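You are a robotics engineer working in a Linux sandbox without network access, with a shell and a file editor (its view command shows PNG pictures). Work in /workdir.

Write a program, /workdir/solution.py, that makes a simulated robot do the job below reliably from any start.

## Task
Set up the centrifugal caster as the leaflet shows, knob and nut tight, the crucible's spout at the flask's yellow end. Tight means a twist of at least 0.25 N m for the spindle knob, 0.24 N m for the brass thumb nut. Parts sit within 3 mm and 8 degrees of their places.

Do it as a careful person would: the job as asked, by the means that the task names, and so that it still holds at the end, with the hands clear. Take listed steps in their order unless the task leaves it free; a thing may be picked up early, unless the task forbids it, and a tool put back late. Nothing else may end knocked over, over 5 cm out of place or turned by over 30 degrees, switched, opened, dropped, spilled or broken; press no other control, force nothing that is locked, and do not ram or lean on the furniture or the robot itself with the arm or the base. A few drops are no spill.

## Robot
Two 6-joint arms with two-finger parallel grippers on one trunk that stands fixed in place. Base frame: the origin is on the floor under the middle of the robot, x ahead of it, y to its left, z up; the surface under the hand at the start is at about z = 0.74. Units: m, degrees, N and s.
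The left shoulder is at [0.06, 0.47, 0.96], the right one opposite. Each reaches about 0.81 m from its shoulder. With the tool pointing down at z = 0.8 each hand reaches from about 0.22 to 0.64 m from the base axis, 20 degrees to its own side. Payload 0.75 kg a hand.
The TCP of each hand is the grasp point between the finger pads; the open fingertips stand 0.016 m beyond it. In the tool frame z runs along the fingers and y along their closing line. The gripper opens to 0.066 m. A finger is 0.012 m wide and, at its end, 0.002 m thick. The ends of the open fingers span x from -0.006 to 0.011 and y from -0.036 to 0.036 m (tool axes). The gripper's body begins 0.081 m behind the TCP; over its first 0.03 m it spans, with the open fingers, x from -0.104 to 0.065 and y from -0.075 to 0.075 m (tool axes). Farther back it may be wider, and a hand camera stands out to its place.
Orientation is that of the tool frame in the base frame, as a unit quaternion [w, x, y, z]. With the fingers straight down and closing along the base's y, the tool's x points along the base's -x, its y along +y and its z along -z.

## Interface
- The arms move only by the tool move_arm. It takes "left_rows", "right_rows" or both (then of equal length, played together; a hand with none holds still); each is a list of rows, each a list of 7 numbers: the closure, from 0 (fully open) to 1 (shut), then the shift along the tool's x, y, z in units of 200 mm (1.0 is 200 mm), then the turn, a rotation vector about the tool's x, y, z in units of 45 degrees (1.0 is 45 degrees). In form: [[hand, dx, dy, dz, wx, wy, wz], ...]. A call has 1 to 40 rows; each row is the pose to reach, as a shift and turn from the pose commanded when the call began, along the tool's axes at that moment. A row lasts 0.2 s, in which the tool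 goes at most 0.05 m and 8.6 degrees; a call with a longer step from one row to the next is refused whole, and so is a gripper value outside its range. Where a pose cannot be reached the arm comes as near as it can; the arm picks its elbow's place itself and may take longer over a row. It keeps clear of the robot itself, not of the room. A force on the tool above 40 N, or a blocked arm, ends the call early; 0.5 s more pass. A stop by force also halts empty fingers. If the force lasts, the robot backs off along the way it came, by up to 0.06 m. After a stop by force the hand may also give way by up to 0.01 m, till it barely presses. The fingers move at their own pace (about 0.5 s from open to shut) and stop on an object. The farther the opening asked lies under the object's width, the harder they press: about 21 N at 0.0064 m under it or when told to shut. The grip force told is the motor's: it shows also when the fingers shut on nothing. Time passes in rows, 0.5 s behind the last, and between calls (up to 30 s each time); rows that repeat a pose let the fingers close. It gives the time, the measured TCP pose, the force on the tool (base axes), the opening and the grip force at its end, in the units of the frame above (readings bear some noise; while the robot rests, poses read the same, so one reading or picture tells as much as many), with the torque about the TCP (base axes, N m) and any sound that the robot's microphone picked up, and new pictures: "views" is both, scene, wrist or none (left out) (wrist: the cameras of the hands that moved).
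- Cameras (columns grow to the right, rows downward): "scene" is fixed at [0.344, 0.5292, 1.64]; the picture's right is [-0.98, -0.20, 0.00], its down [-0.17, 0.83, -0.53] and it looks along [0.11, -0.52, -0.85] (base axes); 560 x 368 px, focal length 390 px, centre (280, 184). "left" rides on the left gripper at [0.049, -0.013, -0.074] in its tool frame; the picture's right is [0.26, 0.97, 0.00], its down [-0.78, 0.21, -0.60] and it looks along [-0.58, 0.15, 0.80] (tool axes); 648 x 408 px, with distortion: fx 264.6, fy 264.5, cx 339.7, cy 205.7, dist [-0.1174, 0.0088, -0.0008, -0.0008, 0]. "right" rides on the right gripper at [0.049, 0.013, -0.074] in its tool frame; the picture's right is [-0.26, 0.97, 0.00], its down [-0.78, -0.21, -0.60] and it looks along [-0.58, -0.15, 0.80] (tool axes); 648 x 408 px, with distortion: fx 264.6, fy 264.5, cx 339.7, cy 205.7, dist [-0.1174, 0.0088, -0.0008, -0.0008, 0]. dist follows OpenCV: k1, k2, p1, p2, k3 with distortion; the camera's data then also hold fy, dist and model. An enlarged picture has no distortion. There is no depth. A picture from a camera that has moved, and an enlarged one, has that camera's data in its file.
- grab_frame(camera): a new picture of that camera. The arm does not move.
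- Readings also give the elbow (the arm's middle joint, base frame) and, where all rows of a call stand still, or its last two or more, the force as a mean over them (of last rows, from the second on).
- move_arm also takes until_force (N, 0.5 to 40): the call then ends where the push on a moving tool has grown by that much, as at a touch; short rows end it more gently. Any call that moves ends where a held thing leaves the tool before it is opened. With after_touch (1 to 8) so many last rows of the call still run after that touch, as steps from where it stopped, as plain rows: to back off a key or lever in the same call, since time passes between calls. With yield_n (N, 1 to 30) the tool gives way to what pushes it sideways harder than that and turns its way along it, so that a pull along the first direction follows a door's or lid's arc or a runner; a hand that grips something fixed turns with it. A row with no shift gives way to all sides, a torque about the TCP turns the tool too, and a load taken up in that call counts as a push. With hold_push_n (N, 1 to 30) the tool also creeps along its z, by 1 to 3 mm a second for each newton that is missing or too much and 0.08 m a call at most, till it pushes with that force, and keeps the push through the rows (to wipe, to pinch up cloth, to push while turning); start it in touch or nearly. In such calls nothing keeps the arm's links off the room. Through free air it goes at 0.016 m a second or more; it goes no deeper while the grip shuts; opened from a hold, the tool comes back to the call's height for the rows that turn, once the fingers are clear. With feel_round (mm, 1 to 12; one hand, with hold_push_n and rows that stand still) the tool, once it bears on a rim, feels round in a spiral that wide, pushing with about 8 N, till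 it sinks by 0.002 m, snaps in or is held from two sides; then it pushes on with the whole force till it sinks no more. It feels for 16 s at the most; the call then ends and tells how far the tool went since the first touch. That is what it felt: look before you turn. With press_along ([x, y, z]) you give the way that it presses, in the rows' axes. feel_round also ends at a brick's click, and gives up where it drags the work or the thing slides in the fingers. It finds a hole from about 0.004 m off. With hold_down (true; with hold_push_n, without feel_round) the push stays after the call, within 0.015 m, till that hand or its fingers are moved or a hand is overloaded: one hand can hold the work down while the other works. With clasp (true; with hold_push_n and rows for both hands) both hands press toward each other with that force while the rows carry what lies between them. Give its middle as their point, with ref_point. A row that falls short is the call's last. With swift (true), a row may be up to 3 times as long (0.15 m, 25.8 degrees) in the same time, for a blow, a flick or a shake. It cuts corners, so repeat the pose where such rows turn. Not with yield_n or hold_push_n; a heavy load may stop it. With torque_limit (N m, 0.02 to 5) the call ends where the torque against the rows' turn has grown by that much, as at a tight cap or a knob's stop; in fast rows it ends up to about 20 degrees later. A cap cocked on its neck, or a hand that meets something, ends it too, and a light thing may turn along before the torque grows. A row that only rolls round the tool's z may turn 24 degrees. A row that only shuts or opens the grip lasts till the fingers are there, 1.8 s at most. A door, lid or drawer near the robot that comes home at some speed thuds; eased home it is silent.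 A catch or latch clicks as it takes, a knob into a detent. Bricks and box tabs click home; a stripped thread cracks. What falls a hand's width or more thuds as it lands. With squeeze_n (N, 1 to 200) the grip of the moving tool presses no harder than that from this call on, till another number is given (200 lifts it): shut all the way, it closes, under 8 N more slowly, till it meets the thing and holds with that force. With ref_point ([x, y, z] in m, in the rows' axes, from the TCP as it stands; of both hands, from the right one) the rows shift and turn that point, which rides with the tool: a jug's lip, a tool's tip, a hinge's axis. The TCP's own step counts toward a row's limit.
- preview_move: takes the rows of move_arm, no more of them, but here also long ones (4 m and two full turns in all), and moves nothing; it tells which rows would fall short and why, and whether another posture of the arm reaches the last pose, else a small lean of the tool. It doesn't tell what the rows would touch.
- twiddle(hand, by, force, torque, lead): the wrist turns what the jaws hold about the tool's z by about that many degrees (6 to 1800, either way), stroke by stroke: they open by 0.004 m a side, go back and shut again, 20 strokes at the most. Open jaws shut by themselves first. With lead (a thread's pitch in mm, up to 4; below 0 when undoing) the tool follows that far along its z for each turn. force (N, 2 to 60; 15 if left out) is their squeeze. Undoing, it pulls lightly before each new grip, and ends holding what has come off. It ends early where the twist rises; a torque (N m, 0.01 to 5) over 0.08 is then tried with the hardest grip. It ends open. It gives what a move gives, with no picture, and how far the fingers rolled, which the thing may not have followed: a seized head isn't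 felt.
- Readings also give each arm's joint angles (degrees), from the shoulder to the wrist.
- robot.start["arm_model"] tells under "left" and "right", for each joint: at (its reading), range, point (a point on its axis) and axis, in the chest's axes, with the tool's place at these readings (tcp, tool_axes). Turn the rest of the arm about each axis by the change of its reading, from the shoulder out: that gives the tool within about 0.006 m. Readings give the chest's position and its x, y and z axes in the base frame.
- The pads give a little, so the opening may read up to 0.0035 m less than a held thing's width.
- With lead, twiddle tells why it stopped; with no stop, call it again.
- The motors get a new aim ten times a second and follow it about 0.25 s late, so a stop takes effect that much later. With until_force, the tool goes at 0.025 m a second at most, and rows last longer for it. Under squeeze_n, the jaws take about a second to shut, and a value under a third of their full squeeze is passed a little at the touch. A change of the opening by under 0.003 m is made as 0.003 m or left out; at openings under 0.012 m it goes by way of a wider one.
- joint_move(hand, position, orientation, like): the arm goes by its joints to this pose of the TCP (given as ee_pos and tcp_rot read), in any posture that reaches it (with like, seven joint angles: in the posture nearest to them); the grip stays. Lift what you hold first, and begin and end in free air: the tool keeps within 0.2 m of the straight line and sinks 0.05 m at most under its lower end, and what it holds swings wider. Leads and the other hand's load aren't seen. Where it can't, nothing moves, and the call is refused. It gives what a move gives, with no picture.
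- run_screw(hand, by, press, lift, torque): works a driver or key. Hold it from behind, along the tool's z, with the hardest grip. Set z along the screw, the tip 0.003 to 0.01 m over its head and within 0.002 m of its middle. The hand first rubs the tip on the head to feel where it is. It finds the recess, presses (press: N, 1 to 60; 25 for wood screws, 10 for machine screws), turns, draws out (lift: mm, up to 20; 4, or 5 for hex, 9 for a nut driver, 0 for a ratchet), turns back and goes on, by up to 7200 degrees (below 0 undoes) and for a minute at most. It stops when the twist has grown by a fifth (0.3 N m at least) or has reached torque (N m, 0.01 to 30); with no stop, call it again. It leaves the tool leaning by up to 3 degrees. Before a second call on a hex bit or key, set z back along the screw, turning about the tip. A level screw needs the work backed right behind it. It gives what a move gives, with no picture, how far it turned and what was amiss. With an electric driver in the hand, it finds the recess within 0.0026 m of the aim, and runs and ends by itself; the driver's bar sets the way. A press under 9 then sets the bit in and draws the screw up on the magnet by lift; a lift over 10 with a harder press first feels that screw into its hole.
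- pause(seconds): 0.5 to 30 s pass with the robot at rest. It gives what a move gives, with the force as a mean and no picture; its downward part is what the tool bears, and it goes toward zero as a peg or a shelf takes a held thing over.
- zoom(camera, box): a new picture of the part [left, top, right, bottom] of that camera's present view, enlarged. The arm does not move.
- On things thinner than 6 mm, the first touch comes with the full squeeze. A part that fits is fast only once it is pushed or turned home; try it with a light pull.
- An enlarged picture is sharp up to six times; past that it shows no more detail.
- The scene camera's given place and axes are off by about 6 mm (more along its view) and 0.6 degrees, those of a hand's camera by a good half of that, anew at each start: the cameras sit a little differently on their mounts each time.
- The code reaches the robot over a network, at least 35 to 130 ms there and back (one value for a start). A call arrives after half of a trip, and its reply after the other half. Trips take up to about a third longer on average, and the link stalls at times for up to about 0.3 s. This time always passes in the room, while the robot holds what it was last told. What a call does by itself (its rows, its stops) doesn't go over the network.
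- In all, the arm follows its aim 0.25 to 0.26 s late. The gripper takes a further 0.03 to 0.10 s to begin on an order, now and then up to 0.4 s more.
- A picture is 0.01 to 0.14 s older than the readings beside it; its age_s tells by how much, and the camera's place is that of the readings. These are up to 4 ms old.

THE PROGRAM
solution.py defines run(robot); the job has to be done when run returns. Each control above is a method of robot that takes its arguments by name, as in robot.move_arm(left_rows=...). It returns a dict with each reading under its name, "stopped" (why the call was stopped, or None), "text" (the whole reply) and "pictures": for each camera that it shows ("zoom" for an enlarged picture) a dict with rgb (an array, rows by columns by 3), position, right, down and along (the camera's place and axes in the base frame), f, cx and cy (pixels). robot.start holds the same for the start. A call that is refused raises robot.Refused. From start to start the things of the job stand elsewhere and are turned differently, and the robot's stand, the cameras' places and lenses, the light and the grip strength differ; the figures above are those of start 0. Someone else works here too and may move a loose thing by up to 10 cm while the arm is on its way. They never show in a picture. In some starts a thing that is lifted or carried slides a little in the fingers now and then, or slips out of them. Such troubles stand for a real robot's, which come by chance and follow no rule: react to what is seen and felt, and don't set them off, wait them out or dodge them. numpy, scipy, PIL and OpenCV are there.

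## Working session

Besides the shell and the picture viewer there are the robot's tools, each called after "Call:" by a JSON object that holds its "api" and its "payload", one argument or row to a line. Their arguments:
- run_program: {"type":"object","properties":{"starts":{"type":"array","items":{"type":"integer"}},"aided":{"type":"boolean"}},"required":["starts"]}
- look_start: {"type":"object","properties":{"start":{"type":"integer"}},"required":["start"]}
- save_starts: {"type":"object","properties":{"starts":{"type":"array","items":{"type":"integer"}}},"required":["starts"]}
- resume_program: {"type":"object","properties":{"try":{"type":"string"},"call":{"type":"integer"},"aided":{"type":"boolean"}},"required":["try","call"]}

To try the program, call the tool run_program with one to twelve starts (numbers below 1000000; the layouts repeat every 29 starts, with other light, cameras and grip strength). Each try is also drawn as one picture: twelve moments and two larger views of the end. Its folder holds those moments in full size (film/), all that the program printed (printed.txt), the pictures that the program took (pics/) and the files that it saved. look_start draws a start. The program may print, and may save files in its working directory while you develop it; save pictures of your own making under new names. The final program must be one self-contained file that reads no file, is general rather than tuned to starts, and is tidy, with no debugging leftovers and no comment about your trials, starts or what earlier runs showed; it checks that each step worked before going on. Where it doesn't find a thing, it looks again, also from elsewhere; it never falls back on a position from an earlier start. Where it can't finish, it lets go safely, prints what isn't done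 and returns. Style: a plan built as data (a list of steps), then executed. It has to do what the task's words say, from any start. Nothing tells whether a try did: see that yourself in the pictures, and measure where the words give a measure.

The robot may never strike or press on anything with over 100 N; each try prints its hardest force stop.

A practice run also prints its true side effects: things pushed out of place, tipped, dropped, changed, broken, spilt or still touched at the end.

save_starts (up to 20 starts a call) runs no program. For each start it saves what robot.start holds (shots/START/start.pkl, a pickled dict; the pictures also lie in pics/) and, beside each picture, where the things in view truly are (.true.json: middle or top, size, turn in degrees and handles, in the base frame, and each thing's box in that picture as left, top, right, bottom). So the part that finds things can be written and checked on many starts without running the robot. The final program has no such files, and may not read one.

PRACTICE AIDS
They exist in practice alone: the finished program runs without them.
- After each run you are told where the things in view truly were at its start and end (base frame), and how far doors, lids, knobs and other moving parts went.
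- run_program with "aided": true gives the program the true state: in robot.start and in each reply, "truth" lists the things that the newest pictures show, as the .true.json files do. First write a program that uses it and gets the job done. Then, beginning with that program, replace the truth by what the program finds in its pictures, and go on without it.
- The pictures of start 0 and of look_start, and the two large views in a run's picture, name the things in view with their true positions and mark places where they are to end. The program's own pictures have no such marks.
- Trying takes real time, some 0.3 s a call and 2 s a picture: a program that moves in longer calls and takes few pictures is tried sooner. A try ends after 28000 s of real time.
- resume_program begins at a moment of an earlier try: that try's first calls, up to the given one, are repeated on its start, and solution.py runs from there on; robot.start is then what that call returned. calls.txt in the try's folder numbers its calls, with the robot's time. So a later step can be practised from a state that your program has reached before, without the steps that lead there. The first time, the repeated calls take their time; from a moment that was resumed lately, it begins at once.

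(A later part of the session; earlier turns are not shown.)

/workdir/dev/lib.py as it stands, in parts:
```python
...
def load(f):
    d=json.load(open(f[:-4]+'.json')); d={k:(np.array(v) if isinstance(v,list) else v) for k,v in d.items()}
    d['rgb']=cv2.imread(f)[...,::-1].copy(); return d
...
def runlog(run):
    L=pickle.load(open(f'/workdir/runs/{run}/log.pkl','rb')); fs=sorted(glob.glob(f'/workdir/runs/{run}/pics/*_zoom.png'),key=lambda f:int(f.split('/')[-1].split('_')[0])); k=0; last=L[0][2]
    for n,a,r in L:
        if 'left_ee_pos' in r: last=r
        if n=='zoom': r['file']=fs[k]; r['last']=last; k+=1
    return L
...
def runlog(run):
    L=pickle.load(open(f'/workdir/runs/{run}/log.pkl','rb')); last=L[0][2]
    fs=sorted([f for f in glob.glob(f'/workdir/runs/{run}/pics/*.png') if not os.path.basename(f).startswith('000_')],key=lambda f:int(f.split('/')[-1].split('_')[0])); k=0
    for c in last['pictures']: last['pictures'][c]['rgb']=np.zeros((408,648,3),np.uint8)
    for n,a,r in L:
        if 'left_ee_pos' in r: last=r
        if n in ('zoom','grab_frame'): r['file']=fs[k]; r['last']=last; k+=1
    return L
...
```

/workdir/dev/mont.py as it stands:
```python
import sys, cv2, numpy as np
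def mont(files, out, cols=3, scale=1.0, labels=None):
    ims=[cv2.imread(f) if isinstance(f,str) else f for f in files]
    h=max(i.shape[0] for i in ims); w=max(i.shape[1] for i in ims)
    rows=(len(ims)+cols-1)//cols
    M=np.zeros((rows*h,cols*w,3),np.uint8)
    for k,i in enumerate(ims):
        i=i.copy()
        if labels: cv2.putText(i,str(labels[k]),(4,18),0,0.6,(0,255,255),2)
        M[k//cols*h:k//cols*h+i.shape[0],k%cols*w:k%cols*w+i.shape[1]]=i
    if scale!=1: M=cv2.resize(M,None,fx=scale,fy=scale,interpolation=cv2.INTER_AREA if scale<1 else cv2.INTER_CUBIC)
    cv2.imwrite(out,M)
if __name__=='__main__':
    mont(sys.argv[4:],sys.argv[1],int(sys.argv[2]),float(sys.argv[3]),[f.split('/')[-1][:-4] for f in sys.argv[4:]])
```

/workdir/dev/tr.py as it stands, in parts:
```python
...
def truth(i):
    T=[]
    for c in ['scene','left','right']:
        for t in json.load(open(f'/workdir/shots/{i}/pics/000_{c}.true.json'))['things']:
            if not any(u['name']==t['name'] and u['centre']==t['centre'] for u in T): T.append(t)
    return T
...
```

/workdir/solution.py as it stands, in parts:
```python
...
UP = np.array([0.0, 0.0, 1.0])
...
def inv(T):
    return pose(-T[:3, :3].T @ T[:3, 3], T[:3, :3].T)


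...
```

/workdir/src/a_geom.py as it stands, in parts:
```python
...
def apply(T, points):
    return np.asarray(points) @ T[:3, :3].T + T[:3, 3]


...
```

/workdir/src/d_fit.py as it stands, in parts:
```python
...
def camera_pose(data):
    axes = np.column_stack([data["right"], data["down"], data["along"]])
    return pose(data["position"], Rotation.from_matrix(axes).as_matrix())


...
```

```bash
cd /workdir && cat dev/o1.txt dev/o2.txt; cat dev/sim.py dev/t20.py dev/rec.py dev/mk.sh dev/show.py dev/tr.py; python3 dev/tr.py | head -40
```

```text
0 [0.555 0.055] arm l4.4 w40 l44; [l l40 112] [l l8 120] carriage r3.9 w4 l36; crucible r2.9 w56 l32; **flask no pick** 42s
2 [0.505 0.005] [l l40 113] small weight l2.3 w40 l36 s0.6; [l l8 120] <shift flask r4.2 w50 l12 to [ 0.52 -0.3 ]> 19s
4 [0.455 0.005] <shift arm l0.3 w40 l12 c-8 to [ 0.28 -0.  ]> [l l20 120] large weight l1.6 w52 l20 s0.6; [l l8 120] 17s
6 [0.455 0.055] **arm no pick** [l l8 120] [l l8 120] **cradle no pick** 38s
8 [0.505 0.055] [l l20 120] <shift large weight l1.5 w52 l44 s1.4 to [0.42 0.2 ]> <shift small weight r1.4 w40 l48 s1.4 to [ 0.36 -0.03]> [l l8 120] <shift flask r4.3 w50 l-4 to [ 0.48 -0.25]> 40s
10 [0.605 0.055] **arm no ideal** [l l40 75] <shift small weight l1.2 w40 l44 s0.6 to [0.64 0.27]> [l l28 120] cradle r6.7 w56 l32 c-8; carriage r5.9 w4 l48; <shift crucible r1.4 w38 l8 to [ 0.42 -0.28]> crucible r3.5 w56 l44; <shift flask r4.6 w50 l8 to [ 0.44 -0.23]> flask r5.1 w50 l48 c-4; 14s
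12 [0.505 0.055] [l l20 120] **small weight no pick** [l l8 120] **carriage no pick** <shift flask r4.3 w50 l4 to [ 0.54 -0.23]> 70s
14 [ 0.505 -0.045] [r l24 120] **large weight no pick** small weight r2.5 w40 l44; [l l16 120] carriage r2.6 w4 l24; 45s
16 [ 0.455 -0.095] collar l2.8 w32 l32; [r l8 120] <shift large weight l1.2 w52 l40 s0.6 to [ 0.32 -0.03]> **small weight no pick** [l l16 120] **cradle no pick** 85s
18 [0.455 0.005] <shift collar l1.2 w32 l40 s0.6 to [ 0.32 -0.1 ]> [l l20 120] [l l8 120] 23s
20 [0.555 0.055] arm l4.3 w40 l36 c4; [l l40 112] <shift small weight l1.2 w40 l44 s0.6 to [0.54 0.27]> [l l8 120] cradle r2.6 w56 l32; **carriage no pick** crucible r2.6 w56 l36; <shift flask r5.1 w50 l20 to [ 0.54 -0.25]> 56s
22 [ 0.455 -0.045] <shift arm l0.9 w40 l20 c4 to [ 0.28 -0.  ]> collar l2.4 w32 l36 s0.6; [r l8 120] [l l8 120] 14s
24 [ 0.505 -0.095] <shift knob l0.2 w41 l8 to [0.28 0.07]> [r l8 120] **small weight no pick** [l l36 120] 28s
26 [0.555 0.055] arm l3.9 w40 l36 c4; [l l40 112] [l l8 120] cradle r2.8 w56 l44; carriage r4.2 w4 l32; crucible r2.6 w56 l32; **flask no pick** 38s
28 [0.505 0.155] [l l8 120] **small weight no pick** [l l8 120] cradle r2.5 w56 l36; **carriage no pick** <shift flask r4.1 w50 l8 to [ 0.34 -0.15]> 70s
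1 [ 0.505 -0.095] collar r2.8 w32 l40 s0.6; <shift knob l0.1 w41 l4 to [ 0.3 -0. ]> [r l8 120] **large weight no pick** [l l36 120] **cradle no pick** <shift carriage r0.7 w4 l20 s0.6 to [ 0.36 -0.13]> 61s
3 [0.555 0.005] arm r4.6 w40 l40 c-4; [l l40 82] **large weight no pick** [l l20 120] carriage r4.8 w4 l40 s0.6; <shift flask r4.2 w50 l-12 to [ 0.4  -0.08]> 27s
5 [0.455 0.005] arm r2.7 w40 l16 c4; [l l20 120] [l l8 120] <shift cradle r1.1 w40 l28 to [ 0.32 -0.  ]> 15s
7 [0.505 0.105] [l l8 120] [l l8 120] crucible r2.7 w56 l36; <shift flask r4.9 w50 l28 to [ 0.52 -0.2 ]> 20s
9 [0.555 0.005] arm r4.5 w40 l40 c-4; [l l40 82] large weight l1.1 w52 l24 s0.6; **small weight no pick** [l l20 120] **carriage no pick** <shift flask r4.6 w50 l16 to [ 0.5 -0.3]> 57s
11 [0.555 0.005] <shift arm l2.5 w40 l16 to [ 0.28 -0.13]> arm r3.8 w40 l44 c-4; [l l40 82] [l l20 120] 6s
13 [0.505 0.055] [l l20 120] [l l8 120] <shift cradle r1.3 w40 l28 to [ 0.4  -0.08]> **carriage no pick** 40s
15 [ 0.505 -0.045] [r l24 120] large weight l2.2 w52 l28 s0.6; **small weight no pick** [l l16 120] 31s
17 [0.555 0.055] <shift arm l1.5 w40 l4 to [0.28 0.07]> arm l3.4 w40 l40 c4; **collar no pick** [l l40 112] [l l8 120] **cradle no pick** carriage r4.1 w4 l32; crucible r2.5 w56 l36; <shift flask r1.5 w50 l4 to [ 0.55 -0.25]> 57s
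19 [0.605 0.005] **arm no ideal** collar l2.8 w32 l44; knob l3.3 w41 l48; [l l48 52] small weight l3.3 w40 l44 s0.6; [l l40 112] cradle r2.9 w56 l32 c-4; carriage r3.5 w4 l36; crucible r2.7 w56 l36; <shift flask r4.9 w50 l20 to [ 0.42 -0.23]> flask r3.7 w50 l40 c-4; 9s
21 [ 0.505 -0.095] <shift knob l0.0 w41 l8 to [0.3  0.07]> [r l8 120] small weight l2.5 w40 l36 s0.6; [l l36 120] 11s
23 [ 0.555 -0.045] arm r2.7 w40 l32; collar l3.3 w32 l40; knob l3.6 w41 l48; [r l44 112] [l l40 120] cradle r2.5 w56 l16 c-4 s0.6; **carriage no pick** 42s
25 [0.505 0.055] [l l20 120] large weight l2.4 w52 l32 s0.6; [l l8 120] **cradle no pick** carriage r2.9 w4 l28; <shift flask r4.6 w50 l20 to [ 0.52 -0.25]> 44s
27 [0.555 0.055] arm l3.7 w40 l36 c4; [l l40 112] <shift large weight l1.3 w52 l40 s0.6 to [0.58 0.27]> [l l8 120] **carriage no pick** crucible r2.9 w56 l36; <shift flask r4.8 w50 l24 to [ 0.54 -0.25]> 48s
from lib import *
from tr import truth
OLD=pickle.load(open('/workdir/dev/bases.pkl','rb'))
def base_of(i):
    o=OLD[i][:2,3]; return np.round((o-0.005)/0.05)*0.05+0.005
if 0:
  for i in range(29):
    T=truth(i)+(truth(i+29) if i<11 else []); r=[t['centre'][1] for t in T if 'ring' in t['name']]
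    print(i,OLD[i][:2,3].round(3),base_of(i),round(max(r)+0.47,3) if r else None,len([t for t in truth(i) if t['name'] in KIND]))
BASES={i:base_of(i) for i in range(29)}; BASES.update({10:(.605,.055),19:(.605,.005),20:(.555,.055),21:(.505,-.095)})
def fake(i,base=None):
    st=pickle.load(open(f'/workdir/shots/{i}/start.pkl','rb')); P=Job(NS(start=st))
    P.base=Body('base',pose((*(BASES[i] if base is None else base),BENCH),rz(-90*DEG)))
    P.loose=[Body(KIND[t['name']],tpose(t)) for t in truth(i) if t['name'] in KIND]
    if i==13: P.loose.append(Body('collar',pose((0.4,0.2,BENCH))))
    f=[b for b in P.loose if b.name=='flask'][0]; P.rest=Body('rest',flattened(f.T),shape=Shape(8).box(-35, 35, -36, 36, 0, 12))
    return P
def gs(m):
    G=m.goal@m.grasp.G; z=G[:3,2]; y=G[:3,1]
    return f"{m.hand.side[0]}{m.cost:.1f} w{m.grasp.width*1e3:.0f} l{np.arcsin(-G[2,0])/DEG:.0f}"+(f" c{np.arcsin(y[2])/DEG:.0f}" if abs(y[2])>.02 else '')+(f" s{m.grasp.slant}" if m.grasp.slant else '')
from sim import *
for i in map(int,sys.argv[1:]):
    P=fake(i); out=[]; t0=time.time()
    def shift(part,m): out.append(f"<shift {part.name} {gs(m)} to {m.goal[:2,3].round(2)}>"); part.T=m.goal
    P.shift=shift
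    for task in PLAN:
        if not isinstance(task,Fit): continue
        part=P.part_for(task); goal=P.anchor_of(task).T@pose(np.array(task.seat)*MM)
        try:
            m=P.ready_move(part,raised(goal,task.thread*MM),(task.entry-task.thread+32)*MM)
            if m.cost>2.5 or m.grasp.slant: out.append(f"{task.part} {gs(m)};")
        except Trouble as e: out.append(f"**{task.part} {'no ideal' if not next(moves(P,part,None,goal),None) else 'no pick'}**")
        if task.thread:
            part.T=raised(goal,0.009)
            try: h,g,(a,b)=P.stroke_for(part); out.append(f"[{h.side[0]} l{np.arcsin(-g.G[2,0])/DEG:.0f} {(a-b)/DEG:.0f}]")
            except Trouble: out.append('**stroke**')
        part.T=goal; P.attach(part)
    print(i,np.round(BASES[i],3),*out,f'{time.time()-t0:.0f}s',flush=True)

import pickle, sys, time, traceback, glob, os
np.set_printoptions(precision=4,suppress=True,linewidth=170)
TKIND={'caster arm':'arm','spindle collar':'collar','large counterweight':'large weight','small counterweight':'small weight','crucible carriage':'carriage','crucible':'crucible','flask cradle':'cradle','plaster flask':'flask','spindle knob':'knob','brass thumb nut':'nut'}
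class Rec:
    def __init__(s,robot):
        s.robot=robot; s.log=[('start',{},s.strip(robot.start))]; s.start=robot.start; s.Refused=robot.Refused; s.out=sys.stdout; sys.stdout=open('log.txt','w',buffering=1); s.truth={}; s.time=0; s.note(robot.start); s.npic=0; s.call0=0
    def strip(s,r):
        r=dict(r); r['pictures']={c:{k:v for k,v in p.items() if k!='rgb'} for c,p in r.get('pictures',{}).items()}; return r
    def note(s,r):
        s.time=r.get('time',s.time); s.last=r
    def __getattr__(s,n):
        def f(**k):
            r=getattr(s.robot,n)(**k); s.log.append((n,dict(k),s.strip(r))); s.note(r)
            if r.get('pictures'): s.npic+=1
            if r.get('stopped'): print('   STOPPED',n,r['stopped'])
            for l in r['text'].split('\n'):
                if 'sound' in l or 'heard' in l: print('   SOUND',l)
            return r
        return f
    @property
    def n(s): return len(s.log)-1+s.call0
    def tag(s,**k): s.log[-1][2].update(k)
    def save(s): pickle.dump(s.log,open('log.pkl','wb'))
    def tr(s,name): return ' '.join(f"[{t['centre']} y{t['yaw']} t{t['tilt']} z{t['foot_top_z']}]" for t in s.last.get('truth',[]) if TKIND.get(t['name'])==name)
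def _ids():
    d={id(v):('g',k) for k,v in globals().items() if isinstance(v,type) and v.__module__==Rec.__module__ or k in ('Grasp','Move','Solid','Step')}
    d[id(R)]=('g','R')
    for k,v in KINDS.items(): d[id(v)]=('k',k); d[id(v.shape)]=('s',k)
    return d
def keep(P,label):
    d=_ids()
    class Pk(pickle.Pickler):
        def persistent_id(s,o): return d.get(id(o))
    Pk(open(f'state_{R.n}.pkl','wb')).dump(P); print(f'== {label}: call {R.n} t={R.time}')
def restore(run,call):
    class Up(pickle.Unpickler):
        def persistent_load(s,p): return globals()[p[1]] if p[0]=='g' else KINDS[p[1]] if p[0]=='k' else KINDS[p[1]].shape
    R.call0=call
    return Up(open(f'/workdir/runs/{run}/state_{call}.pkl','rb')).load()
def f1(v,s=1): return '('+' '.join(f'{x*s:.1f}' for x in v)+')'
def dpose(A,B): return f1(B[:3,3]-A[:3,3],1e3)+f1(rotvec(B[:3,:3]@A[:3,:3].T),1/DEG)
def ft(h): return f"F{f1(h.reply[h.side+'_wrist_force'])} M{h.reply[h.side+'_ft_torque']} gap {h.gap*1e3:.1f}/{h.reply[h.side+'_gripper_force']}"
def _wrap(cls,name):
    def deco(g):
        old=getattr(cls,name); setattr(cls,name,lambda *a,**k:g(old,*a,**k))
    return deco
@_wrap(Hand,'follow')
def _(old,h,poses,*a,**k):
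    try: return old(h,poses,*a,**k)
    finally: print(f'  {R.n} {h.side[0]} follow {len(poses)} to {f1(poses[-1][:3,3],1e3)} miss {dpose(poses[-1],h.T)} {ft(h)}')
@_wrap(Hand,'grip')
def _(old,h,o,*a,**k):
    n=R.n; old(h,o,*a,**k)
    if R.n>n: print(f'  {R.n} {h.side[0]} grip {o*1e3:.0f} {ft(h)}')
@_wrap(Workplace,'measure')
def _(old,P,h,pic,free,*a,**k):
    b=next(iter(free)); rel=inv(h.T)@b.T; T0=h.T; B0=b.T; ok=old(P,h,pic,free,*a,**k)
    R.log[-1][2].setdefault('fits',[]).append((h.T,h.mount,[(x.name,x.T,x.held) for x in list(free)+[h.held]*bool(h.held)],h.gap))
    print(f'  {R.n} {h.side[0]} pic{R.npic} {b.name} ok={ok} sup {b.support:.2f}/{b.seen} tool moved rel. {dpose(T0,B0@inv(b.T)@h.T)}'); return ok
@_wrap(Workplace,'find_held')
def _(old,P,h,pic):
    b=h.held; T0=b.T
    try: old(P,h,pic)
    finally:
        R.log[-1][2].setdefault('fits',[]).append((h.T,h.mount,[(b.name,b.T,True)],h.gap))
        print(f'  {R.n} {h.side[0]} pic{R.npic} held {b.name} sup {b.support:.2f}/{b.seen} change {dpose(T0,b.T)} at {f1((h.T@b.T)[:3,3],1e3)} tilt {tilt_of(h.T@b.T)/DEG:.1f} true {R.tr(b.name)}')
def run(robot):
    global R
    R=Rec(robot)
    try: main(R)
    except Exception: traceback.print_exc(file=sys.stdout); traceback.print_exc(limit=-2,file=R.out)
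    finally: R.save()
#!/bin/bash
cd /workdir
if [ -z "$1" ]; then cat src/*.py > solution.py; else cat src/*.py dev/rec.py "$@" > solution.py; fi
python3 -c "exec(open('solution.py').read())"
from lib import *
# show.py run call call ... : pictures with the last fit drawn
run=glob.glob(f'/workdir/runs/{sys.argv[1]}')[0].split('/')[-1]; L=runlog(run); ims=[]
c0=int(os.environ.get('C0',0))
for c in sys.argv[2:]:
    n,a,r=L[int(c)-c0]; d=load(r['file'])
    if 'fits' in r and not os.environ.get('RAW'):
        T,mount,bs,gap=r['fits'][-1]; pic=Picture(d,mount)
        im=draw(pic,T,[Body(*b) for b in bs]+[Body('jaws',np.eye(4),True,jaws_shape(round(gap/MM,1)))],s=1)
    else: im=np.clip(d['rgb'][...,::-1]*1.4,0,255).astype(np.uint8)
    im=cv2.resize(im,(648,408)) if im.shape[:2]!=(408,648) else im.copy()
    cv2.putText(im,c,(5,20),0,0.7,(0,0,255),2); ims.append(im)
k=2 if len(ims)<5 else 3
if len(ims)==1: k=1
while len(ims)%k: ims.append(ims[0]*0)
im=np.vstack([np.hstack(ims[i:i+k]) for i in range(0,len(ims),k)])
if k==3: im=cv2.resize(im,None,fx=.75,fy=.75,interpolation=cv2.INTER_AREA)
cv2.imwrite('/workdir/dev/a.png',im)
import json,sys,pickle
def truth(i):
    T=[]
    for c in ['scene','left','right']:
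        for t in json.load(open(f'/workdir/shots/{i}/pics/000_{c}.true.json'))['things']:
            if not any(u['name']==t['name'] and u['centre']==t['centre'] for u in T): T.append(t)
    return T
if __name__=='__main__':
  for i in range(31):
    T=truth(i)
    d=pickle.load(open(f'/workdir/shots/{i}/start.pkl','rb'))
    print(i,' '.join(f"{t['name'].split()[0][:2]+t['name'].split()[-1][:3]}({t['centre'][0]:.2f},{t['centre'][1]:.2f}{','+str(int(t['yaw'])) if t['name'] in ('caster arm',) else ''})" for t in T), T[0]['foot_top_z'][0])
0 caarm(0.36,0.12,-87) spcol(0.60,0.30) lacou(0.46,0.18) lacou(0.68,0.25) smcou(0.52,0.27) crcar(0.37,-0.23) crcru(0.46,-0.22) flcra(0.52,-0.31) plfla(0.68,-0.20) spkno(0.52,0.35) brnut(0.45,0.29) 0.74
1 caarm(0.35,-0.23,-88) spcol(0.48,0.04) lacou(0.60,0.20) lacou(0.56,0.05) smcou(0.37,0.05) crcar(0.46,-0.26) crcru(0.49,-0.36) flcra(0.65,-0.11) plfla(0.61,-0.33) spkno(0.36,0.17) brnut(0.28,0.09) pirin(0.45,-0.56) grrin(0.50,-0.56) pirin(0.40,-0.56) grrin(0.55,-0.56) pirin(0.35,-0.56) 0.74
2 caarm(0.28,-0.03,-94) spcol(0.32,0.19) lacou(0.53,0.25) lacou(0.64,0.14) smcou(0.52,0.16) crcar(0.43,-0.23) crcru(0.47,-0.32) flcra(0.39,-0.11) plfla(0.60,-0.21) spkno(0.34,0.29) brnut(0.39,0.18) pirin(0.35,-0.47) pirin(0.40,-0.47) 0.74
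3 caarm(0.34,-0.01,-89) spcol(0.35,0.23) lacou(0.65,0.14) lacou(0.47,0.16) smcou(0.58,0.28) crcar(0.57,-0.20) crcru(0.36,-0.33) flcra(0.51,-0.38) plfla(0.47,-0.18) spkno(0.40,0.30) brnut(0.32,0.32) flres(0.47,-0.18) pirin(0.40,-0.47) 0.74
4 caarm(0.24,-0.02,-98) spcol(0.45,0.26) lacou(0.47,0.17) lacou(0.35,0.11) smcou(0.37,0.27) crcar(0.41,-0.22) crcru(0.31,-0.27) flcra(0.29,-0.37) plfla(0.52,-0.23) spkno(0.49,0.33) brnut(0.23,0.29) flres(0.52,-0.23) lelea(0.67,0.05) pirin(0.35,-0.47) pirin(0.30,-0.47) pirin(0.40,-0.47) 0.74
5 caarm(0.25,0.04,-90) spcol(0.31,0.03) lacou(0.57,0.11) lacou(0.37,0.17) smcou(0.34,0.26) crcar(0.31,-0.29) crcru(0.34,-0.18) flcra(0.58,-0.09) plfla(0.48,-0.31) spkno(0.47,0.29) brnut(0.25,0.28) flres(0.48,-0.31) pirin(0.35,-0.47) pirin(0.30,-0.47) pirin(0.40,-0.47) grrin(0.45,-0.47) 0.74
6 caarm(0.59,0.16,105) spcol(0.38,0.29) lacou(0.27,0.33) lacou(0.53,0.39) smcou(0.33,0.11) crcar(0.37,-0.09) crcru(0.35,-0.25) flcra(0.56,-0.14) plfla(0.46,-0.20) spkno(0.41,0.38) brnut(0.44,0.30) flres(0.46,-0.20) pirin(0.35,-0.41) pirin(0.30,-0.41) pirin(0.40,-0.41) grrin(0.45,-0.41) 0.74
7 caarm(0.30,0.09,-89) spcol(0.36,0.17) lacou(0.56,0.41) lacou(0.59,0.29) smcou(0.39,0.26) crcar(0.33,-0.13) crcru(0.32,-0.28) flcra(0.39,-0.04) plfla(0.61,-0.13) spkno(0.47,0.38) brnut(0.31,0.37) flres(0.61,-0.13) pirin(0.35,-0.36) pirin(0.40,-0.36) grrin(0.35,-0.41) blrin(0.40,-0.41) 0.74
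8 caarm(0.34,0.01,-86) spcol(0.49,0.29) lacou(0.49,0.19) lacou(0.64,0.18) smcou(0.50,-0.09) crcar(0.31,-0.27) crcru(0.41,-0.34) flcra(0.49,-0.21) plfla(0.59,-0.26) spkno(0.41,0.23) brnut(0.31,0.25) pirin(0.35,-0.41) pirin(0.40,-0.41) pirin(0.45,-0.41) 0.74
9 caarm(0.39,-0.09,-91) spcol(0.44,0.20) lacou(0.33,0.13) lacou(0.52,0.16) smcou(0.66,0.13) crcar(0.67,-0.12) crcru(0.48,-0.29) flcra(0.38,-0.34) plfla(0.61,-0.29) spkno(0.49,0.29) brnut(0.40,0.25) pirin(0.40,-0.47) flres(0.61,-0.29) pirin(0.45,-0.47) pirin(0.50,-0.47) grrin(0.40,-0.52) 0.74
10 caarm(0.51,-0.06,172) spcol(0.41,0.10) lacou(0.39,0.21) lacou(0.63,0.35) smcou(0.64,0.21) crcar(0.67,-0.22) crcru(0.45,-0.27) flcra(0.39,-0.18) plfla(0.56,-0.23) spkno(0.55,0.20) brnut(0.39,0.33) 0.74
11 caarm(0.53,0.13,179) spcol(0.35,0.02) lacou(0.59,0.22) lacou(0.58,0.30) smcou(0.36,0.23) crcar(0.42,-0.07) crcru(0.36,-0.34) flcra(0.38,-0.20) plfla(0.47,-0.24) spkno(0.44,0.32) brnut(0.46,0.25) flres(0.47,-0.24) pirin(0.40,-0.47) knnut(0.57,0.67) pirin(0.45,-0.47) pirin(0.50,-0.47) 0.74
12 caarm(0.28,0.08,-92) spcol(0.38,0.18) lacou(0.37,0.30) lacou(0.57,0.25) smcou(0.60,0.16) crcar(0.56,-0.10) crcru(0.34,-0.15) flcra(0.48,-0.31) plfla(0.44,-0.16) spkno(0.50,0.33) brnut(0.29,0.29) flres(0.44,-0.16) pirin(0.35,-0.41) pirin(0.40,-0.41) pirin(0.45,-0.41) 0.74
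13 caarm(0.33,0.10,88) lacou(0.46,0.26) lacou(0.54,0.26) smcou(0.64,0.25) crcar(0.51,-0.09) crcru(0.31,-0.16) flcra(0.64,-0.14) plfla(0.47,-0.24) spkno(0.42,0.36) brnut(0.35,0.34) flres(0.47,-0.24) pirin(0.35,-0.41) pirin(0.40,-0.41) grrin(0.35,-0.47) blrin(0.40,-0.47) 0.74
14 caarm(0.32,-0.02,-82) spcol(0.40,0.06) lacou(0.62,0.14) lacou(0.51,-0.20) smcou(0.41,-0.14) crcar(0.69,-0.30) crcru(0.38,-0.36) flcra(0.62,-0.19) plfla(0.53,-0.33) spkno(0.46,0.16) brnut(0.43,0.25) flres(0.53,-0.33) pirin(0.35,-0.52) pirin(0.40,-0.52) pirin(0.45,-0.52) grrin(0.35,-0.56) 0.74
15 caarm(0.30,-0.11,-98) spcol(0.36,0.24) lacou(0.47,0.10) lacou(0.60,0.18) smcou(0.58,0.08) crcar(0.38,-0.36) crcru(0.46,-0.33) flcra(0.31,-0.44) plfla(0.59,-0.29) spkno(0.37,0.16) brnut(0.27,0.29) flres(0.59,-0.29) pirin(0.35,-0.52) pirin(0.40,-0.52) 0.74
16 caarm(0.29,-0.20,105) spcol(0.53,0.12) lacou(0.32,0.07) lacou(0.47,0.04) smcou(0.59,-0.06) crcar(0.26,-0.44) crcru(0.38,-0.47) flcra(0.47,-0.28) plfla(0.52,-0.38) spkno(0.33,0.16) brnut(0.24,0.17) flres(0.52,-0.38) pirin(0.30,-0.56) pirin(0.35,-0.56) pirin(0.40,-0.56) 0.74
17 caarm(0.38,0.04,97) spcol(0.64,0.12) lacou(0.50,0.19) lacou(0.38,0.27) smcou(0.63,0.24) crcar(0.36,-0.32) crcru(0.37,-0.23) flcra(0.56,-0.10) plfla(0.55,-0.25) spkno(0.46,0.27) brnut(0.37,0.37) flres(0.55,-0.25) pirin(0.40,-0.41) pirin(0.45,-0.41) pirin(0.50,-0.41) 0.74
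18 caarm(0.39,-0.15,8) spcol(0.43,0.14) lacou(0.34,0.12) lacou(0.28,-0.01) smcou(0.46,0.20) crcar(0.48,-0.38) crcru(0.37,-0.28) flcra(0.28,-0.32) plfla(0.52,-0.27) spkno(0.37,0.28) brnut(0.26,0.23) flres(0.52,-0.27) pirin(0.35,-0.47) pirin(0.40,-0.47) grrin(0.45,-0.47) pirin(0.30,-0.47) 0.74
19 caarm(0.41,0.02,-81) spcol(0.48,0.25) lacou(0.38,0.24) lacou(0.51,0.17) smcou(0.65,0.16) crcar(0.51,-0.12) crcru(0.45,-0.31) flcra(0.65,-0.30) plfla(0.53,-0.22) spkno(0.61,0.28) brnut(0.46,0.32) flres(0.53,-0.22) 0.74
20 caarm(0.34,0.01,-83) spcol(0.35,0.29) lacou(0.44,0.12) lacou(0.60,0.27) smcou(0.54,0.18) crcar(0.59,-0.13) crcru(0.47,-0.23) flcra(0.48,-0.10) plfla(0.65,-0.27) spkno(0.49,0.35) brnut(0.41,0.32) pirin(0.40,-0.41) grrin(0.40,-0.47) blrin(0.45,-0.47) grrin(0.55,-0.41) flres(0.65,-0.27) 0.74
21 caarm(0.29,-0.08,90) spcol(0.38,0.03) lacou(0.67,0.21) lacou(0.59,0.10) smcou(0.50,0.05) crcar(0.41,-0.26) crcru(0.38,-0.39) flcra(0.37,-0.06) plfla(0.56,-0.41) spkno(0.39,0.18) brnut(0.31,0.22) knnut(0.53,0.56) uphal(0.57,0.65) knnut(0.61,0.56) flres(0.56,-0.41) pirin(0.35,-0.56) 0.74
22 caarm(0.25,0.01,103) spcol(0.44,0.10) lacou(0.59,0.24) lacou(0.37,0.09) smcou(0.56,0.14) crcar(0.25,-0.23) crcru(0.29,-0.44) flcra(0.34,-0.25) plfla(0.53,-0.29) spkno(0.38,0.25) brnut(0.29,0.21) flres(0.53,-0.29) pirin(0.35,-0.52) pirin(0.30,-0.52) lelea(0.74,-0.16) pirin(0.40,-0.52) 0.74
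23 caarm(0.39,-0.15,-86) spcol(0.61,0.15) lacou(0.53,0.16) lacou(0.41,0.09) smcou(0.41,0.19) crcar(0.62,-0.20) crcru(0.52,-0.42) flcra(0.51,-0.20) plfla(0.49,-0.32) spkno(0.55,0.26) brnut(0.42,0.28) flres(0.49,-0.32) pirin(0.40,-0.52) pirin(0.45,-0.52) pirin(0.50,-0.52) grrin(0.40,-0.56) 0.74
24 caarm(0.30,-0.15,-90) spcol(0.29,0.07) lacou(0.36,0.12) lacou(0.38,0.03) smcou(0.57,-0.15) crcar(0.31,-0.39) crcru(0.39,-0.46) flcra(0.40,-0.24) plfla(0.46,-0.35) spkno(0.45,0.19) brnut(0.26,0.16) flres(0.46,-0.35) pirin(0.35,-0.56) pirin(0.40,-0.56) pirin(0.30,-0.56) grrin(0.45,-0.56) 0.74
25 caarm(0.31,-0.01,-97) spcol(0.32,0.22) lacou(0.46,0.30) lacou(0.51,0.21) smcou(0.40,-0.05) crcar(0.46,-0.17) crcru(0.30,-0.29) flcra(0.54,-0.08) plfla(0.65,-0.22) spkno(0.53,0.33) brnut(0.33,0.31) pirin(0.35,-0.41) pirin(0.40,-0.41) pirin(0.45,-0.41) grrin(0.50,-0.41) grrin(0.35,-0.47) 0.74
26 caarm(0.36,-0.00,-89) spcol(0.49,0.19) lacou(0.34,0.36) lacou(0.66,0.30) smcou(0.54,0.25) crcar(0.46,-0.09) crcru(0.49,-0.29) flcra(0.44,0.12) plfla(0.65,-0.16) spkno(0.41,0.25) brnut(0.35,0.24) pirin(0.40,-0.41) pirin(0.45,-0.41) flres(0.65,-0.16) pirin(0.50,-0.41) 0.74
27 caarm(0.39,-0.02,-84) spcol(0.62,0.32) lacou(0.42,0.20) lacou(0.59,0.20) smcou(0.38,0.39) crcar(0.59,-0.09) crcru(0.39,-0.29) flcra(0.48,-0.17) plfla(0.67,-0.25) spkno(0.52,0.30) brnut(0.40,0.30) 0.74
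28 caarm(0.35,0.14,-114) spcol(0.46,0.36) lacou(0.64,0.41) lacou(0.56,0.30) smcou(0.63,0.20) crcar(0.56,-0.01) crcru(0.32,-0.10) flcra(0.60,-0.13) plfla(0.45,-0.15) spkno(0.34,0.35) brnut(0.28,0.40) flres(0.45,-0.15) pirin(0.35,-0.32) pirin(0.40,-0.32) pirin(0.45,-0.32) grrin(0.35,-0.36) 0.74
29 caarm(0.36,0.12,-87) spcol(0.60,0.30) lacou(0.46,0.18) lacou(0.68,0.25) smcou(0.52,0.27) crcar(0.37,-0.23) crcru(0.46,-0.22) flcra(0.52,-0.31) plfla(0.68,-0.20) spkno(0.52,0.35) brnut(0.45,0.29) pirin(0.40,-0.41) pirin(0.45,-0.41) pirin(0.50,-0.41) grrin(0.40,-0.47) blrin(0.45,-0.47) 0.74
30 caarm(0.35,-0.23,-88) spcol(0.48,0.04) lacou(0.60,0.20) lacou(0.56,0.05) smcou(0.37,0.05) crcar(0.46,-0.26) crcru(0.49,-0.36) flcra(0.65,-0.11) plfla(0.61,-0.33) spkno(0.36,0.17) brnut(0.28,0.09) 0.74
```

View /workdir/start0/pics/000_scene.png

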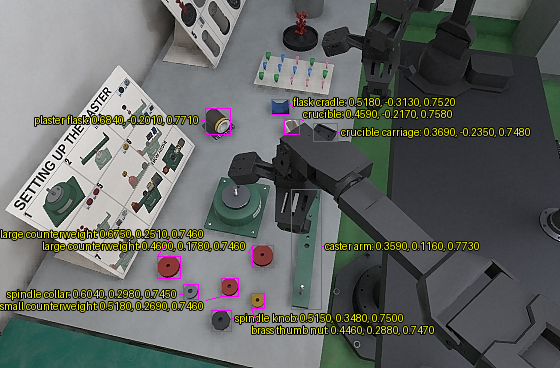

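```bash
cd /workdir && cat dev/lib.py dev/e7.py dev/e10.py; ls runs; cat shots/0/pics/*scene.true.json | head -100
```

```text
import glob,json,pickle,sys,os,time
sys.path.insert(0,'/workdir/dev')
from mont import mont
for _f in sorted(glob.glob('/workdir/src/*.py')): exec(compile(open(_f).read(),_f,'exec'),globals())
np.set_printoptions(precision=4,suppress=True,linewidth=180)
def load(f):
    d=json.load(open(f[:-4]+'.json')); d={k:(np.array(v) if isinstance(v,list) else v) for k,v in d.items()}
    d['rgb']=cv2.imread(f)[...,::-1].copy(); return d
def draw(pic,carrier,bodies,screens=(),s=2,gain=1.4):
    im=cv2.resize(np.clip(pic.rgb[...,::-1]*float(gain),0,255).astype(np.uint8),None,fx=s,fy=s,interpolation=cv2.INTER_CUBIC)
    cols=[(0,255,255),(255,0,255),(255,255,0),(0,128,255),(0,255,0)]
    for k,b in enumerate(bodies):
        _,uv,_=outline(pic,carrier,b,list(bodies)+list(screens),900)
        for u,v in (uv+.5)*s-.5: cv2.circle(im,(int(u*16),int(v*16)),12 if s>1 else 6,cols[k%5],-1,cv2.LINE_AA if s>1 else 8,4)
    return im
def backproj(d,uv,z):
    C=camera_pose(d); uv=np.array(uv,float); r=np.c_[(uv-[d['cx'],d['cy']])/d['f'],np.ones(len(uv))]@C[:3,:3].T
    return C[:3,3]+r*((z-C[2,3])/r[:,2])[:,None]
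def runlog(run):
    L=pickle.load(open(f'/workdir/runs/{run}/log.pkl','rb')); fs=sorted(glob.glob(f'/workdir/runs/{run}/pics/*_zoom.png'),key=lambda f:int(f.split('/')[-1].split('_')[0])); k=0; last=L[0][2]
    for n,a,r in L:
        if 'left_ee_pos' in r: last=r
        if n=='zoom': r['file']=fs[k]; r['last']=last; k+=1
    return L
def rpose(r,h): return pose(r[h+'_ee_pos'],Rotation.from_quat(r[h+'_tcp_rot'],scalar_first=True).as_matrix())
def plot(series,title='',w=520,h=380,xl=None,yl=None,line=False):
    im=np.full((h,w,3),255,np.uint8); X=np.concatenate([np.ravel(s[0]) for s in series]);Y=np.concatenate([np.ravel(s[1]) for s in series])
    xl=xl or (X.min(),X.max()+1e-9); yl=yl or (Y.min(),Y.max()+1e-9)
    f=lambda x,y:(int(40+(x-xl[0])/(xl[1]-xl[0])*(w-50)),int(h-20-(y-yl[0])/(yl[1]-yl[0])*(h-40)))
    def ticks(a,b):
        s=10**np.floor(np.log10((b-a)/4)); s*=max(k for k in (1,2,5) if k*s<=(b-a)/4*1.001); return np.arange(np.ceil(a/s),np.floor(b/s)+1)*s
    for x in ticks(*xl): cv2.line(im,f(x,yl[0]),f(x,yl[1]),(220,220,220)); cv2.putText(im,'%g'%round(x,6),(f(x,0)[0]-10,h-5),0,0.4,(0,0,0))
    for y in ticks(*yl): cv2.line(im,f(xl[0],y),f(xl[1],y),(220,220,220)); cv2.putText(im,'%g'%round(y,6),(2,f(0,y)[1]+4),0,0.4,(0,0,0))
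    cols=[(200,0,0),(0,0,220),(0,150,0),(0,150,220),(180,0,180),(150,150,0),(0,0,0),(120,120,120)]
    for k,(x,y) in enumerate(series):
        P=[f(a,b) for a,b in zip(x,y)]
        for p in P: cv2.circle(im,p,2,cols[k%8],-1)
        if line and P: cv2.polylines(im,[np.array(P)],False,cols[k%8])
    cv2.putText(im,title,(45,14),0,0.5,(0,0,0)); return im
def runlog(run):
    L=pickle.load(open(f'/workdir/runs/{run}/log.pkl','rb')); last=L[0][2]
    fs=sorted([f for f in glob.glob(f'/workdir/runs/{run}/pics/*.png') if not os.path.basename(f).startswith('000_')],key=lambda f:int(f.split('/')[-1].split('_')[0])); k=0
    for c in last['pictures']: last['pictures'][c]['rgb']=np.zeros((408,648,3),np.uint8)
    for n,a,r in L:
        if 'left_ee_pos' in r: last=r
        if n in ('zoom','grab_frame'): r['file']=fs[k]; r['last']=last; k+=1
    return L
from types import SimpleNamespace as NS
KIND={'caster arm':'arm','spindle collar':'collar','large counterweight':'large weight','small counterweight':'small weight','crucible carriage':'carriage','crucible':'crucible','flask cradle':'cradle','plaster flask':'flask','spindle knob':'knob','brass thumb nut':'nut'}
def tpose(t):
    k=KIND[t['name']]; T=pose([*t['centre'][:2],t['foot_top_z'][0]],rz(t['yaw']*DEG))
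    if k=='arm': T=T@pose([-16*MM,0,0])
    if k=='crucible': T=T@pose([-7*MM,0,0])
    if k=='flask': T[2,3]=t['centre'][2]-0.025; T=T@pose(R=rz(90*DEG))
    return T
NAMES=['arm','large weight','large weight','small weight','knob','nut','flask','cradle','carriage','crucible','collar']
def main(R):
    P=Fitter(R)
    for h in P.hands: h.jump(joints_for(h.shoulder,h.home))
    miss=P.survey(NAMES); pickle.dump([(b.name,b.T,b.support) for b in P.things()],open('found.pkl','wb'))
    keep(P,'surveyed')
    for name,z,entry in (('arm',62,38),('collar',74,26),('knob',84,16)):
        part=[b for b in P.loose if b.name==name][0]; goal=P.base.T@pose((0,0,z*MM)); t=time.process_time()
        mv=best_move(P,part,part.T,goal,entry*MM+0.03); h=mv.hand
        print(name,'move',mv.cost,h and h.side,h and mv.grasp.lean/DEG,time.process_time()-t)
        P.take(part,h,mv.grasp); keep(P,'taken '+name)
        P.hover(h,P.base,mv.goal,entry*MM); keep(P,'hover '+name)
        for z in np.arange(entry-4,-6,-5):
            h.follow(h.line(raised(mv.goal,z*MM)@inv(part.T),2*MM),free=False)
            print('   height asked',z,'is',dpose(mv.goal,h.T@part.T))
        P.check_held(h); keep(P,'down '+name)
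        P.let_go(h); h.rise(0.06); h.picture(); print(R.tr(name))
        part.T=mv.goal; P.loose.remove(part); P.fitted.append(part)
def main(R):
    P=restore('017_start4',257); h=P.hands[0]; part=[b for b in P.loose if b.name=='knob'][0]
    A=pose(P.base.T[:3,3]+UP*0.084, rz(-90*DEG))
    G=h.grasp.G; z=0.3
    def at(a,z): return A@pose(UP*z*MM,rz(a*DEG))@G
    G=inv(A)@pose(A[:3,3])@grasp_for(PINCHES['knob'][0],yaw_of(A@G)+np.pi,24*DEG).G
    a0=-45
    for k in range(3):
        h.follow([at(a,z) for a in np.linspace(a0,36,int(abs(45-a0)/7.5)+1)],free=False)
        h.grip(0.0)
        if k==0:
            aims,way=h.leads([h.readings_for(at(a,z)) for a in np.linspace(36,-24,12)[1:]]); h.send(aims)
        for a in (np.arange(-29,-55,-5) if k==0 else np.arange(33,-40,-3)):
            aims,way=h.leads([h.readings_for(at(a+1,z)),h.readings_for(at(a,z))])
            h.send([aims[-1]]*3); M=np.array(h.reply['left_ft_torque']); F=np.array(h.reply['left_wrist_force']); s=ft(h)
            h.picture(PAD[None],0.03)
            print('A',a,'tool',round(a+rotvec(h.T[:3,:3]@at(a,z)[:3,:3].T)[2]/DEG,1),'Maxis %.2f Mroll %.2f'%((M+np.cross(h.T[:3,3]-A[:3,3],F))[2],M@h.T[:3,2]),s,R.tr('knob')[22:30])
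        h.grip(0.056); a0=a
        if k==1: break
    h.grip(0.056); h.rise(0.06)
002_start1
004_start0
005_start0
006_start0
007_start0
008_start0
009_start0
009_start29
010_start0
011_start0
012_start1
012_start10
012_start11
012_start13
012_start14
012_start16
012_start19
012_start21
012_start24
012_start28
012_start4
012_start6
013_start10
013_start4
013_start6
014_start4
014_start5
015_start10
016_start12
016_start18
016_start4
017_start4
018_start4
{"time_s": 0.0, "things": [{"name": "caster arm", "centre": [0.359, 0.116, 0.773], "size": [0.332, 0.04, 0.066], "yaw": -87.0, "tilt": 0, "foot_top_z": [0.74, 0.806], "box": [291, 189, 321, 309]}, {"name": "spindle collar", "centre": [0.604, 0.298, 0.745], "size": [0.032, 0.032, 0.01], "yaw": -92.0, "tilt": 0, "foot_top_z": [0.74, 0.75], "box": [183, 284, 198, 299]}, {"name": "large counterweight", "centre": [0.46, 0.178, 0.746], "size": [0.052, 0.052, 0.012], "yaw": 74.0, "tilt": 0, "foot_top_z": [0.74, 0.752], "box": [252, 245, 273, 267]}, {"name": "large counterweight", "centre": [0.675, 0.251, 0.746], "size": [0.052, 0.052, 0.012], "yaw": 68.0, "tilt": 0, "foot_top_z": [0.74, 0.752], "box": [157, 256, 180, 278]}, {"name": "small counterweight", "centre": [0.518, 0.269, 0.746], "size": [0.04, 0.04, 0.012], "yaw": 152.0, "tilt": 0, "foot_top_z": [0.74, 0.752], "box": [221, 278, 238, 296]}, {"name": "crucible carriage", "centre": [0.369, -0.235, 0.748], "size": [0.064, 0.05, 0.016], "yaw": 160.0, "tilt": 0, "foot_top_z": [0.74, 0.756], "box": [313, 123, 337, 141]}, {"name": "crucible", "centre": [0.459, -0.217, 0.758], "size": [0.066, 0.038, 0.036], "yaw": 124.0, "tilt": 0, "foot_top_z": [0.74, 0.776], "box": [284, 119, 299, 134]}, {"name": "flask cradle", "centre": [0.518, -0.313, 0.752], "size": [0.04, 0.056, 0.025],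 "yaw": 103.0, "tilt": 0, "foot_top_z": [0.74, 0.765], "box": [271, 99, 289, 114]}, {"name": "plaster flask", "centre": [0.684, -0.201, 0.771], "size": [0.05, 0.05, 0.06], "yaw": -126.0, "tilt": 90, "foot_top_z": [0.745, 0.797], "box": [205, 108, 230, 134]}, {"name": "spindle knob", "centre": [0.515, 0.348, 0.75], "size": [0.042, 0.042, 0.02], "yaw": 70.0, "tilt": 0, "foot_top_z": [0.74, 0.76], "box": [211, 310, 231, 331]}, {"name": "brass thumb nut", "centre": [0.446, 0.288, 0.747], "size": [0.031, 0.031, 0.014], "yaw": -137.0, "tilt": 0, "foot_top_z": [0.74, 0.754], "box": [251, 293, 264, 308]}]}
```

```bash
cd /workdir && python3 - <<'EOF'
import sys; sys.path.insert(0,'dev')
from lib import *
from tr import truth
for i in (3,4,5,6,7):
    for t in truth(i):
        if 'flask' in t['name'] and 'cradle' not in t['name']: print(i,{k:v for k,v in t.items() if k!='box'})
L=runlog('016_start4')
F=[b for b in pickle.load(open('runs/016_start4/found.pkl','rb')) if b[0]=='flask'][0][1]
ims=[]
for c,(n,a,r) in enumerate(L):
    if n=='zoom':
        d=r['pictures']['zoom']; C=camera_pose(d); X=apply(inv(C),F[:3,3]+UP*.025); uv=X[:2]/X[2]*d['f']+(d['cx'],d['cy'])
        if a['camera']=='right' and abs(uv-(324,204)).max()<150: print(c,uv,r['file'])
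EOF
```

```text
3 {'name': 'plaster flask', 'centre': [0.471, -0.182, 0.771], 'size': [0.05, 0.05, 0.06], 'yaw': -100.0, 'tilt': 90, 'foot_top_z': [0.745, 0.797]}
3 {'name': 'flask rest', 'centre': [0.471, -0.181, 0.746], 'size': [0.072, 0.068, 0.012], 'yaw': -100.0, 'tilt': 0, 'foot_top_z': [0.74, 0.752]}
4 {'name': 'plaster flask', 'centre': [0.523, -0.23, 0.771], 'size': [0.05, 0.05, 0.06], 'yaw': -119.0, 'tilt': 90, 'foot_top_z': [0.745, 0.797]}
4 {'name': 'flask rest', 'centre': [0.524, -0.229, 0.746], 'size': [0.072, 0.068, 0.012], 'yaw': -119.0, 'tilt': 0, 'foot_top_z': [0.74, 0.752]}
5 {'name': 'plaster flask', 'centre': [0.48, -0.307, 0.771], 'size': [0.05, 0.05, 0.06], 'yaw': -52.0, 'tilt': 90, 'foot_top_z': [0.745, 0.797]}
5 {'name': 'flask rest', 'centre': [0.479, -0.307, 0.746], 'size': [0.072, 0.068, 0.012], 'yaw': -52.0, 'tilt': 0, 'foot_top_z': [0.74, 0.752]}
6 {'name': 'plaster flask', 'centre': [0.457, -0.203, 0.771], 'size': [0.05, 0.05, 0.06], 'yaw': -116.0, 'tilt': 90, 'foot_top_z': [0.745, 0.797]}
6 {'name': 'flask rest', 'centre': [0.457, -0.202, 0.746], 'size': [0.072, 0.068, 0.012], 'yaw': -116.0, 'tilt': 0, 'foot_top_z': [0.74, 0.752]}
7 {'name': 'plaster flask', 'centre': [0.613, -0.131, 0.771], 'size': [0.05, 0.05, 0.06], 'yaw': -61.0, 'tilt': 90, 'foot_top_z': [0.745, 0.797]}
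7 {'name': 'flask rest', 'centre': [0.613, -0.13, 0.746], 'size': [0.072, 0.068, 0.012], 'yaw': -61.0, 'tilt': 0, 'foot_top_z': [0.74, 0.752]}
```

```bash
cd /workdir && python3 - <<'EOF'
import sys; sys.path.insert(0,'dev')
from lib import *
ims=[]
for run in ('016_start4','016_start12','016_start18','014_start5'):
  L=runlog(run)
  best=(0,None)
  for c,(n,a,r) in enumerate(L):
    if n=='zoom' and a['camera']=='right':
        im=cv2.imread(r['file']); h=cv2.cvtColor(im,cv2.COLOR_BGR2HSV)
        s=((h[...,0]>15)&(h[...,0]<35)&(h[...,1]>120)).sum()
        if s>best[0]: best=(s,im)
  ims.append(cv2.resize(best[1],(648,408)))
cv2.imwrite('dev/a.png',np.clip(np.vstack([np.hstack(ims[:2]),np.hstack(ims[2:])])*1.3,0,255).astype(np.uint8))
EOF
```

```text
(no output)
```

View /workdir/dev/a.png

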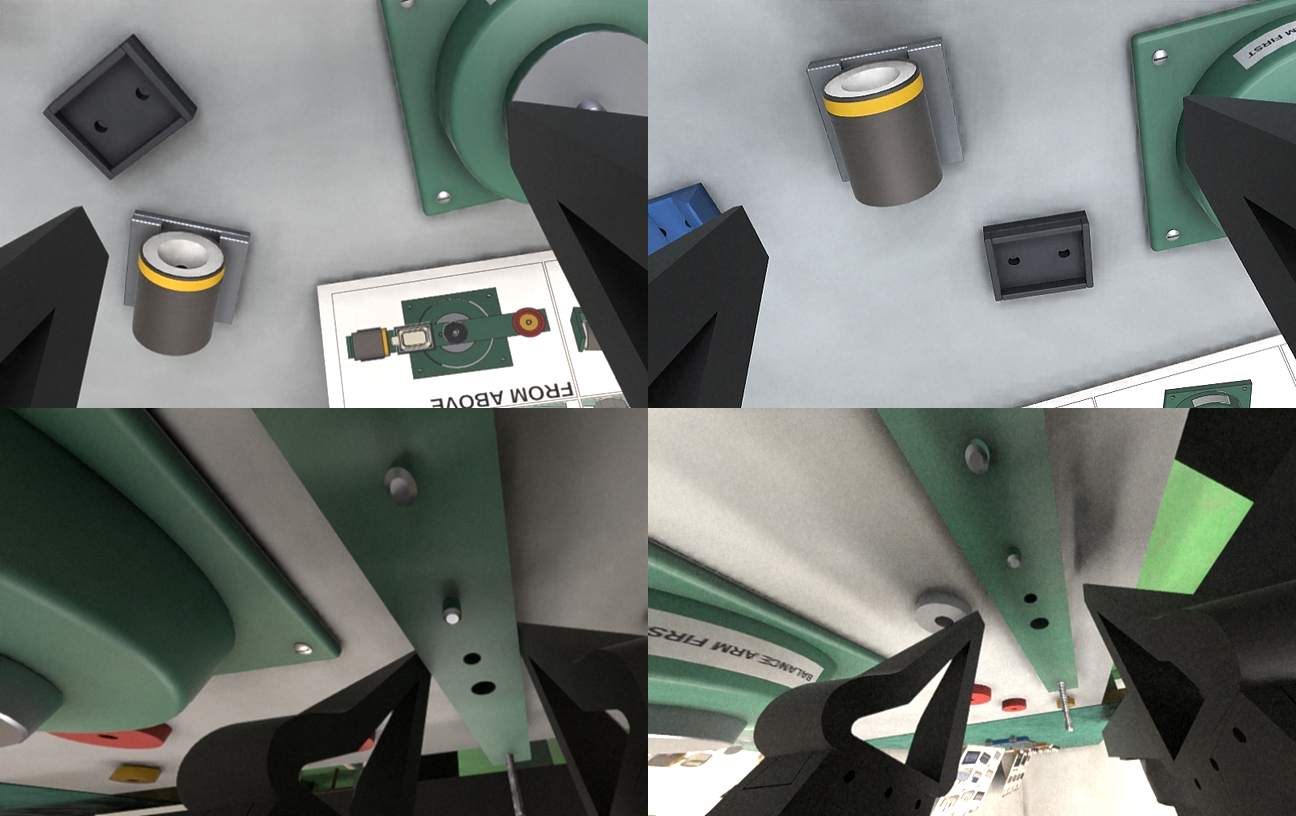

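```bash
cd /workdir && python3 - <<'EOF'
import sys; sys.path.insert(0,'dev')
from lib import *
from tr import truth
for i in range(40):
    for t in truth(i):
        if 'leaf' in t['name']: print(i,{k:v for k,v in t.items()})
ims=[cv2.imread(f'shots/{i}/pics/000_scene.png')[:,:400] for i in (6,10,19,4,22,0)]
cv2.imwrite('dev/a.png',np.vstack([np.hstack(ims[:3]),np.hstack(ims[3:])]))
EOF
```

```text
4 {'name': 'leaflet', 'centre': [0.671, 0.051, 0.873], 'size': [0.42, 0.193, 0.265], 'yaw': -94.0, 'tilt': 0, 'foot_top_z': [0.74, 1.005], 'box': [277, 31, 442, 205]}
22 {'name': 'leaflet', 'centre': [0.743, -0.163, 0.873], 'size': [0.42, 0.193, 0.265], 'yaw': -83.0, 'tilt': 0, 'foot_top_z': [0.74, 1.005], 'box': [316, 71, 479, 257]}
33 {'name': 'leaflet', 'centre': [0.671, 0.051, 0.873], 'size': [0.42, 0.193, 0.265], 'yaw': -94.0, 'tilt': 0, 'foot_top_z': [0.74, 1.005], 'box': [118, 84, 240, 228]}
```

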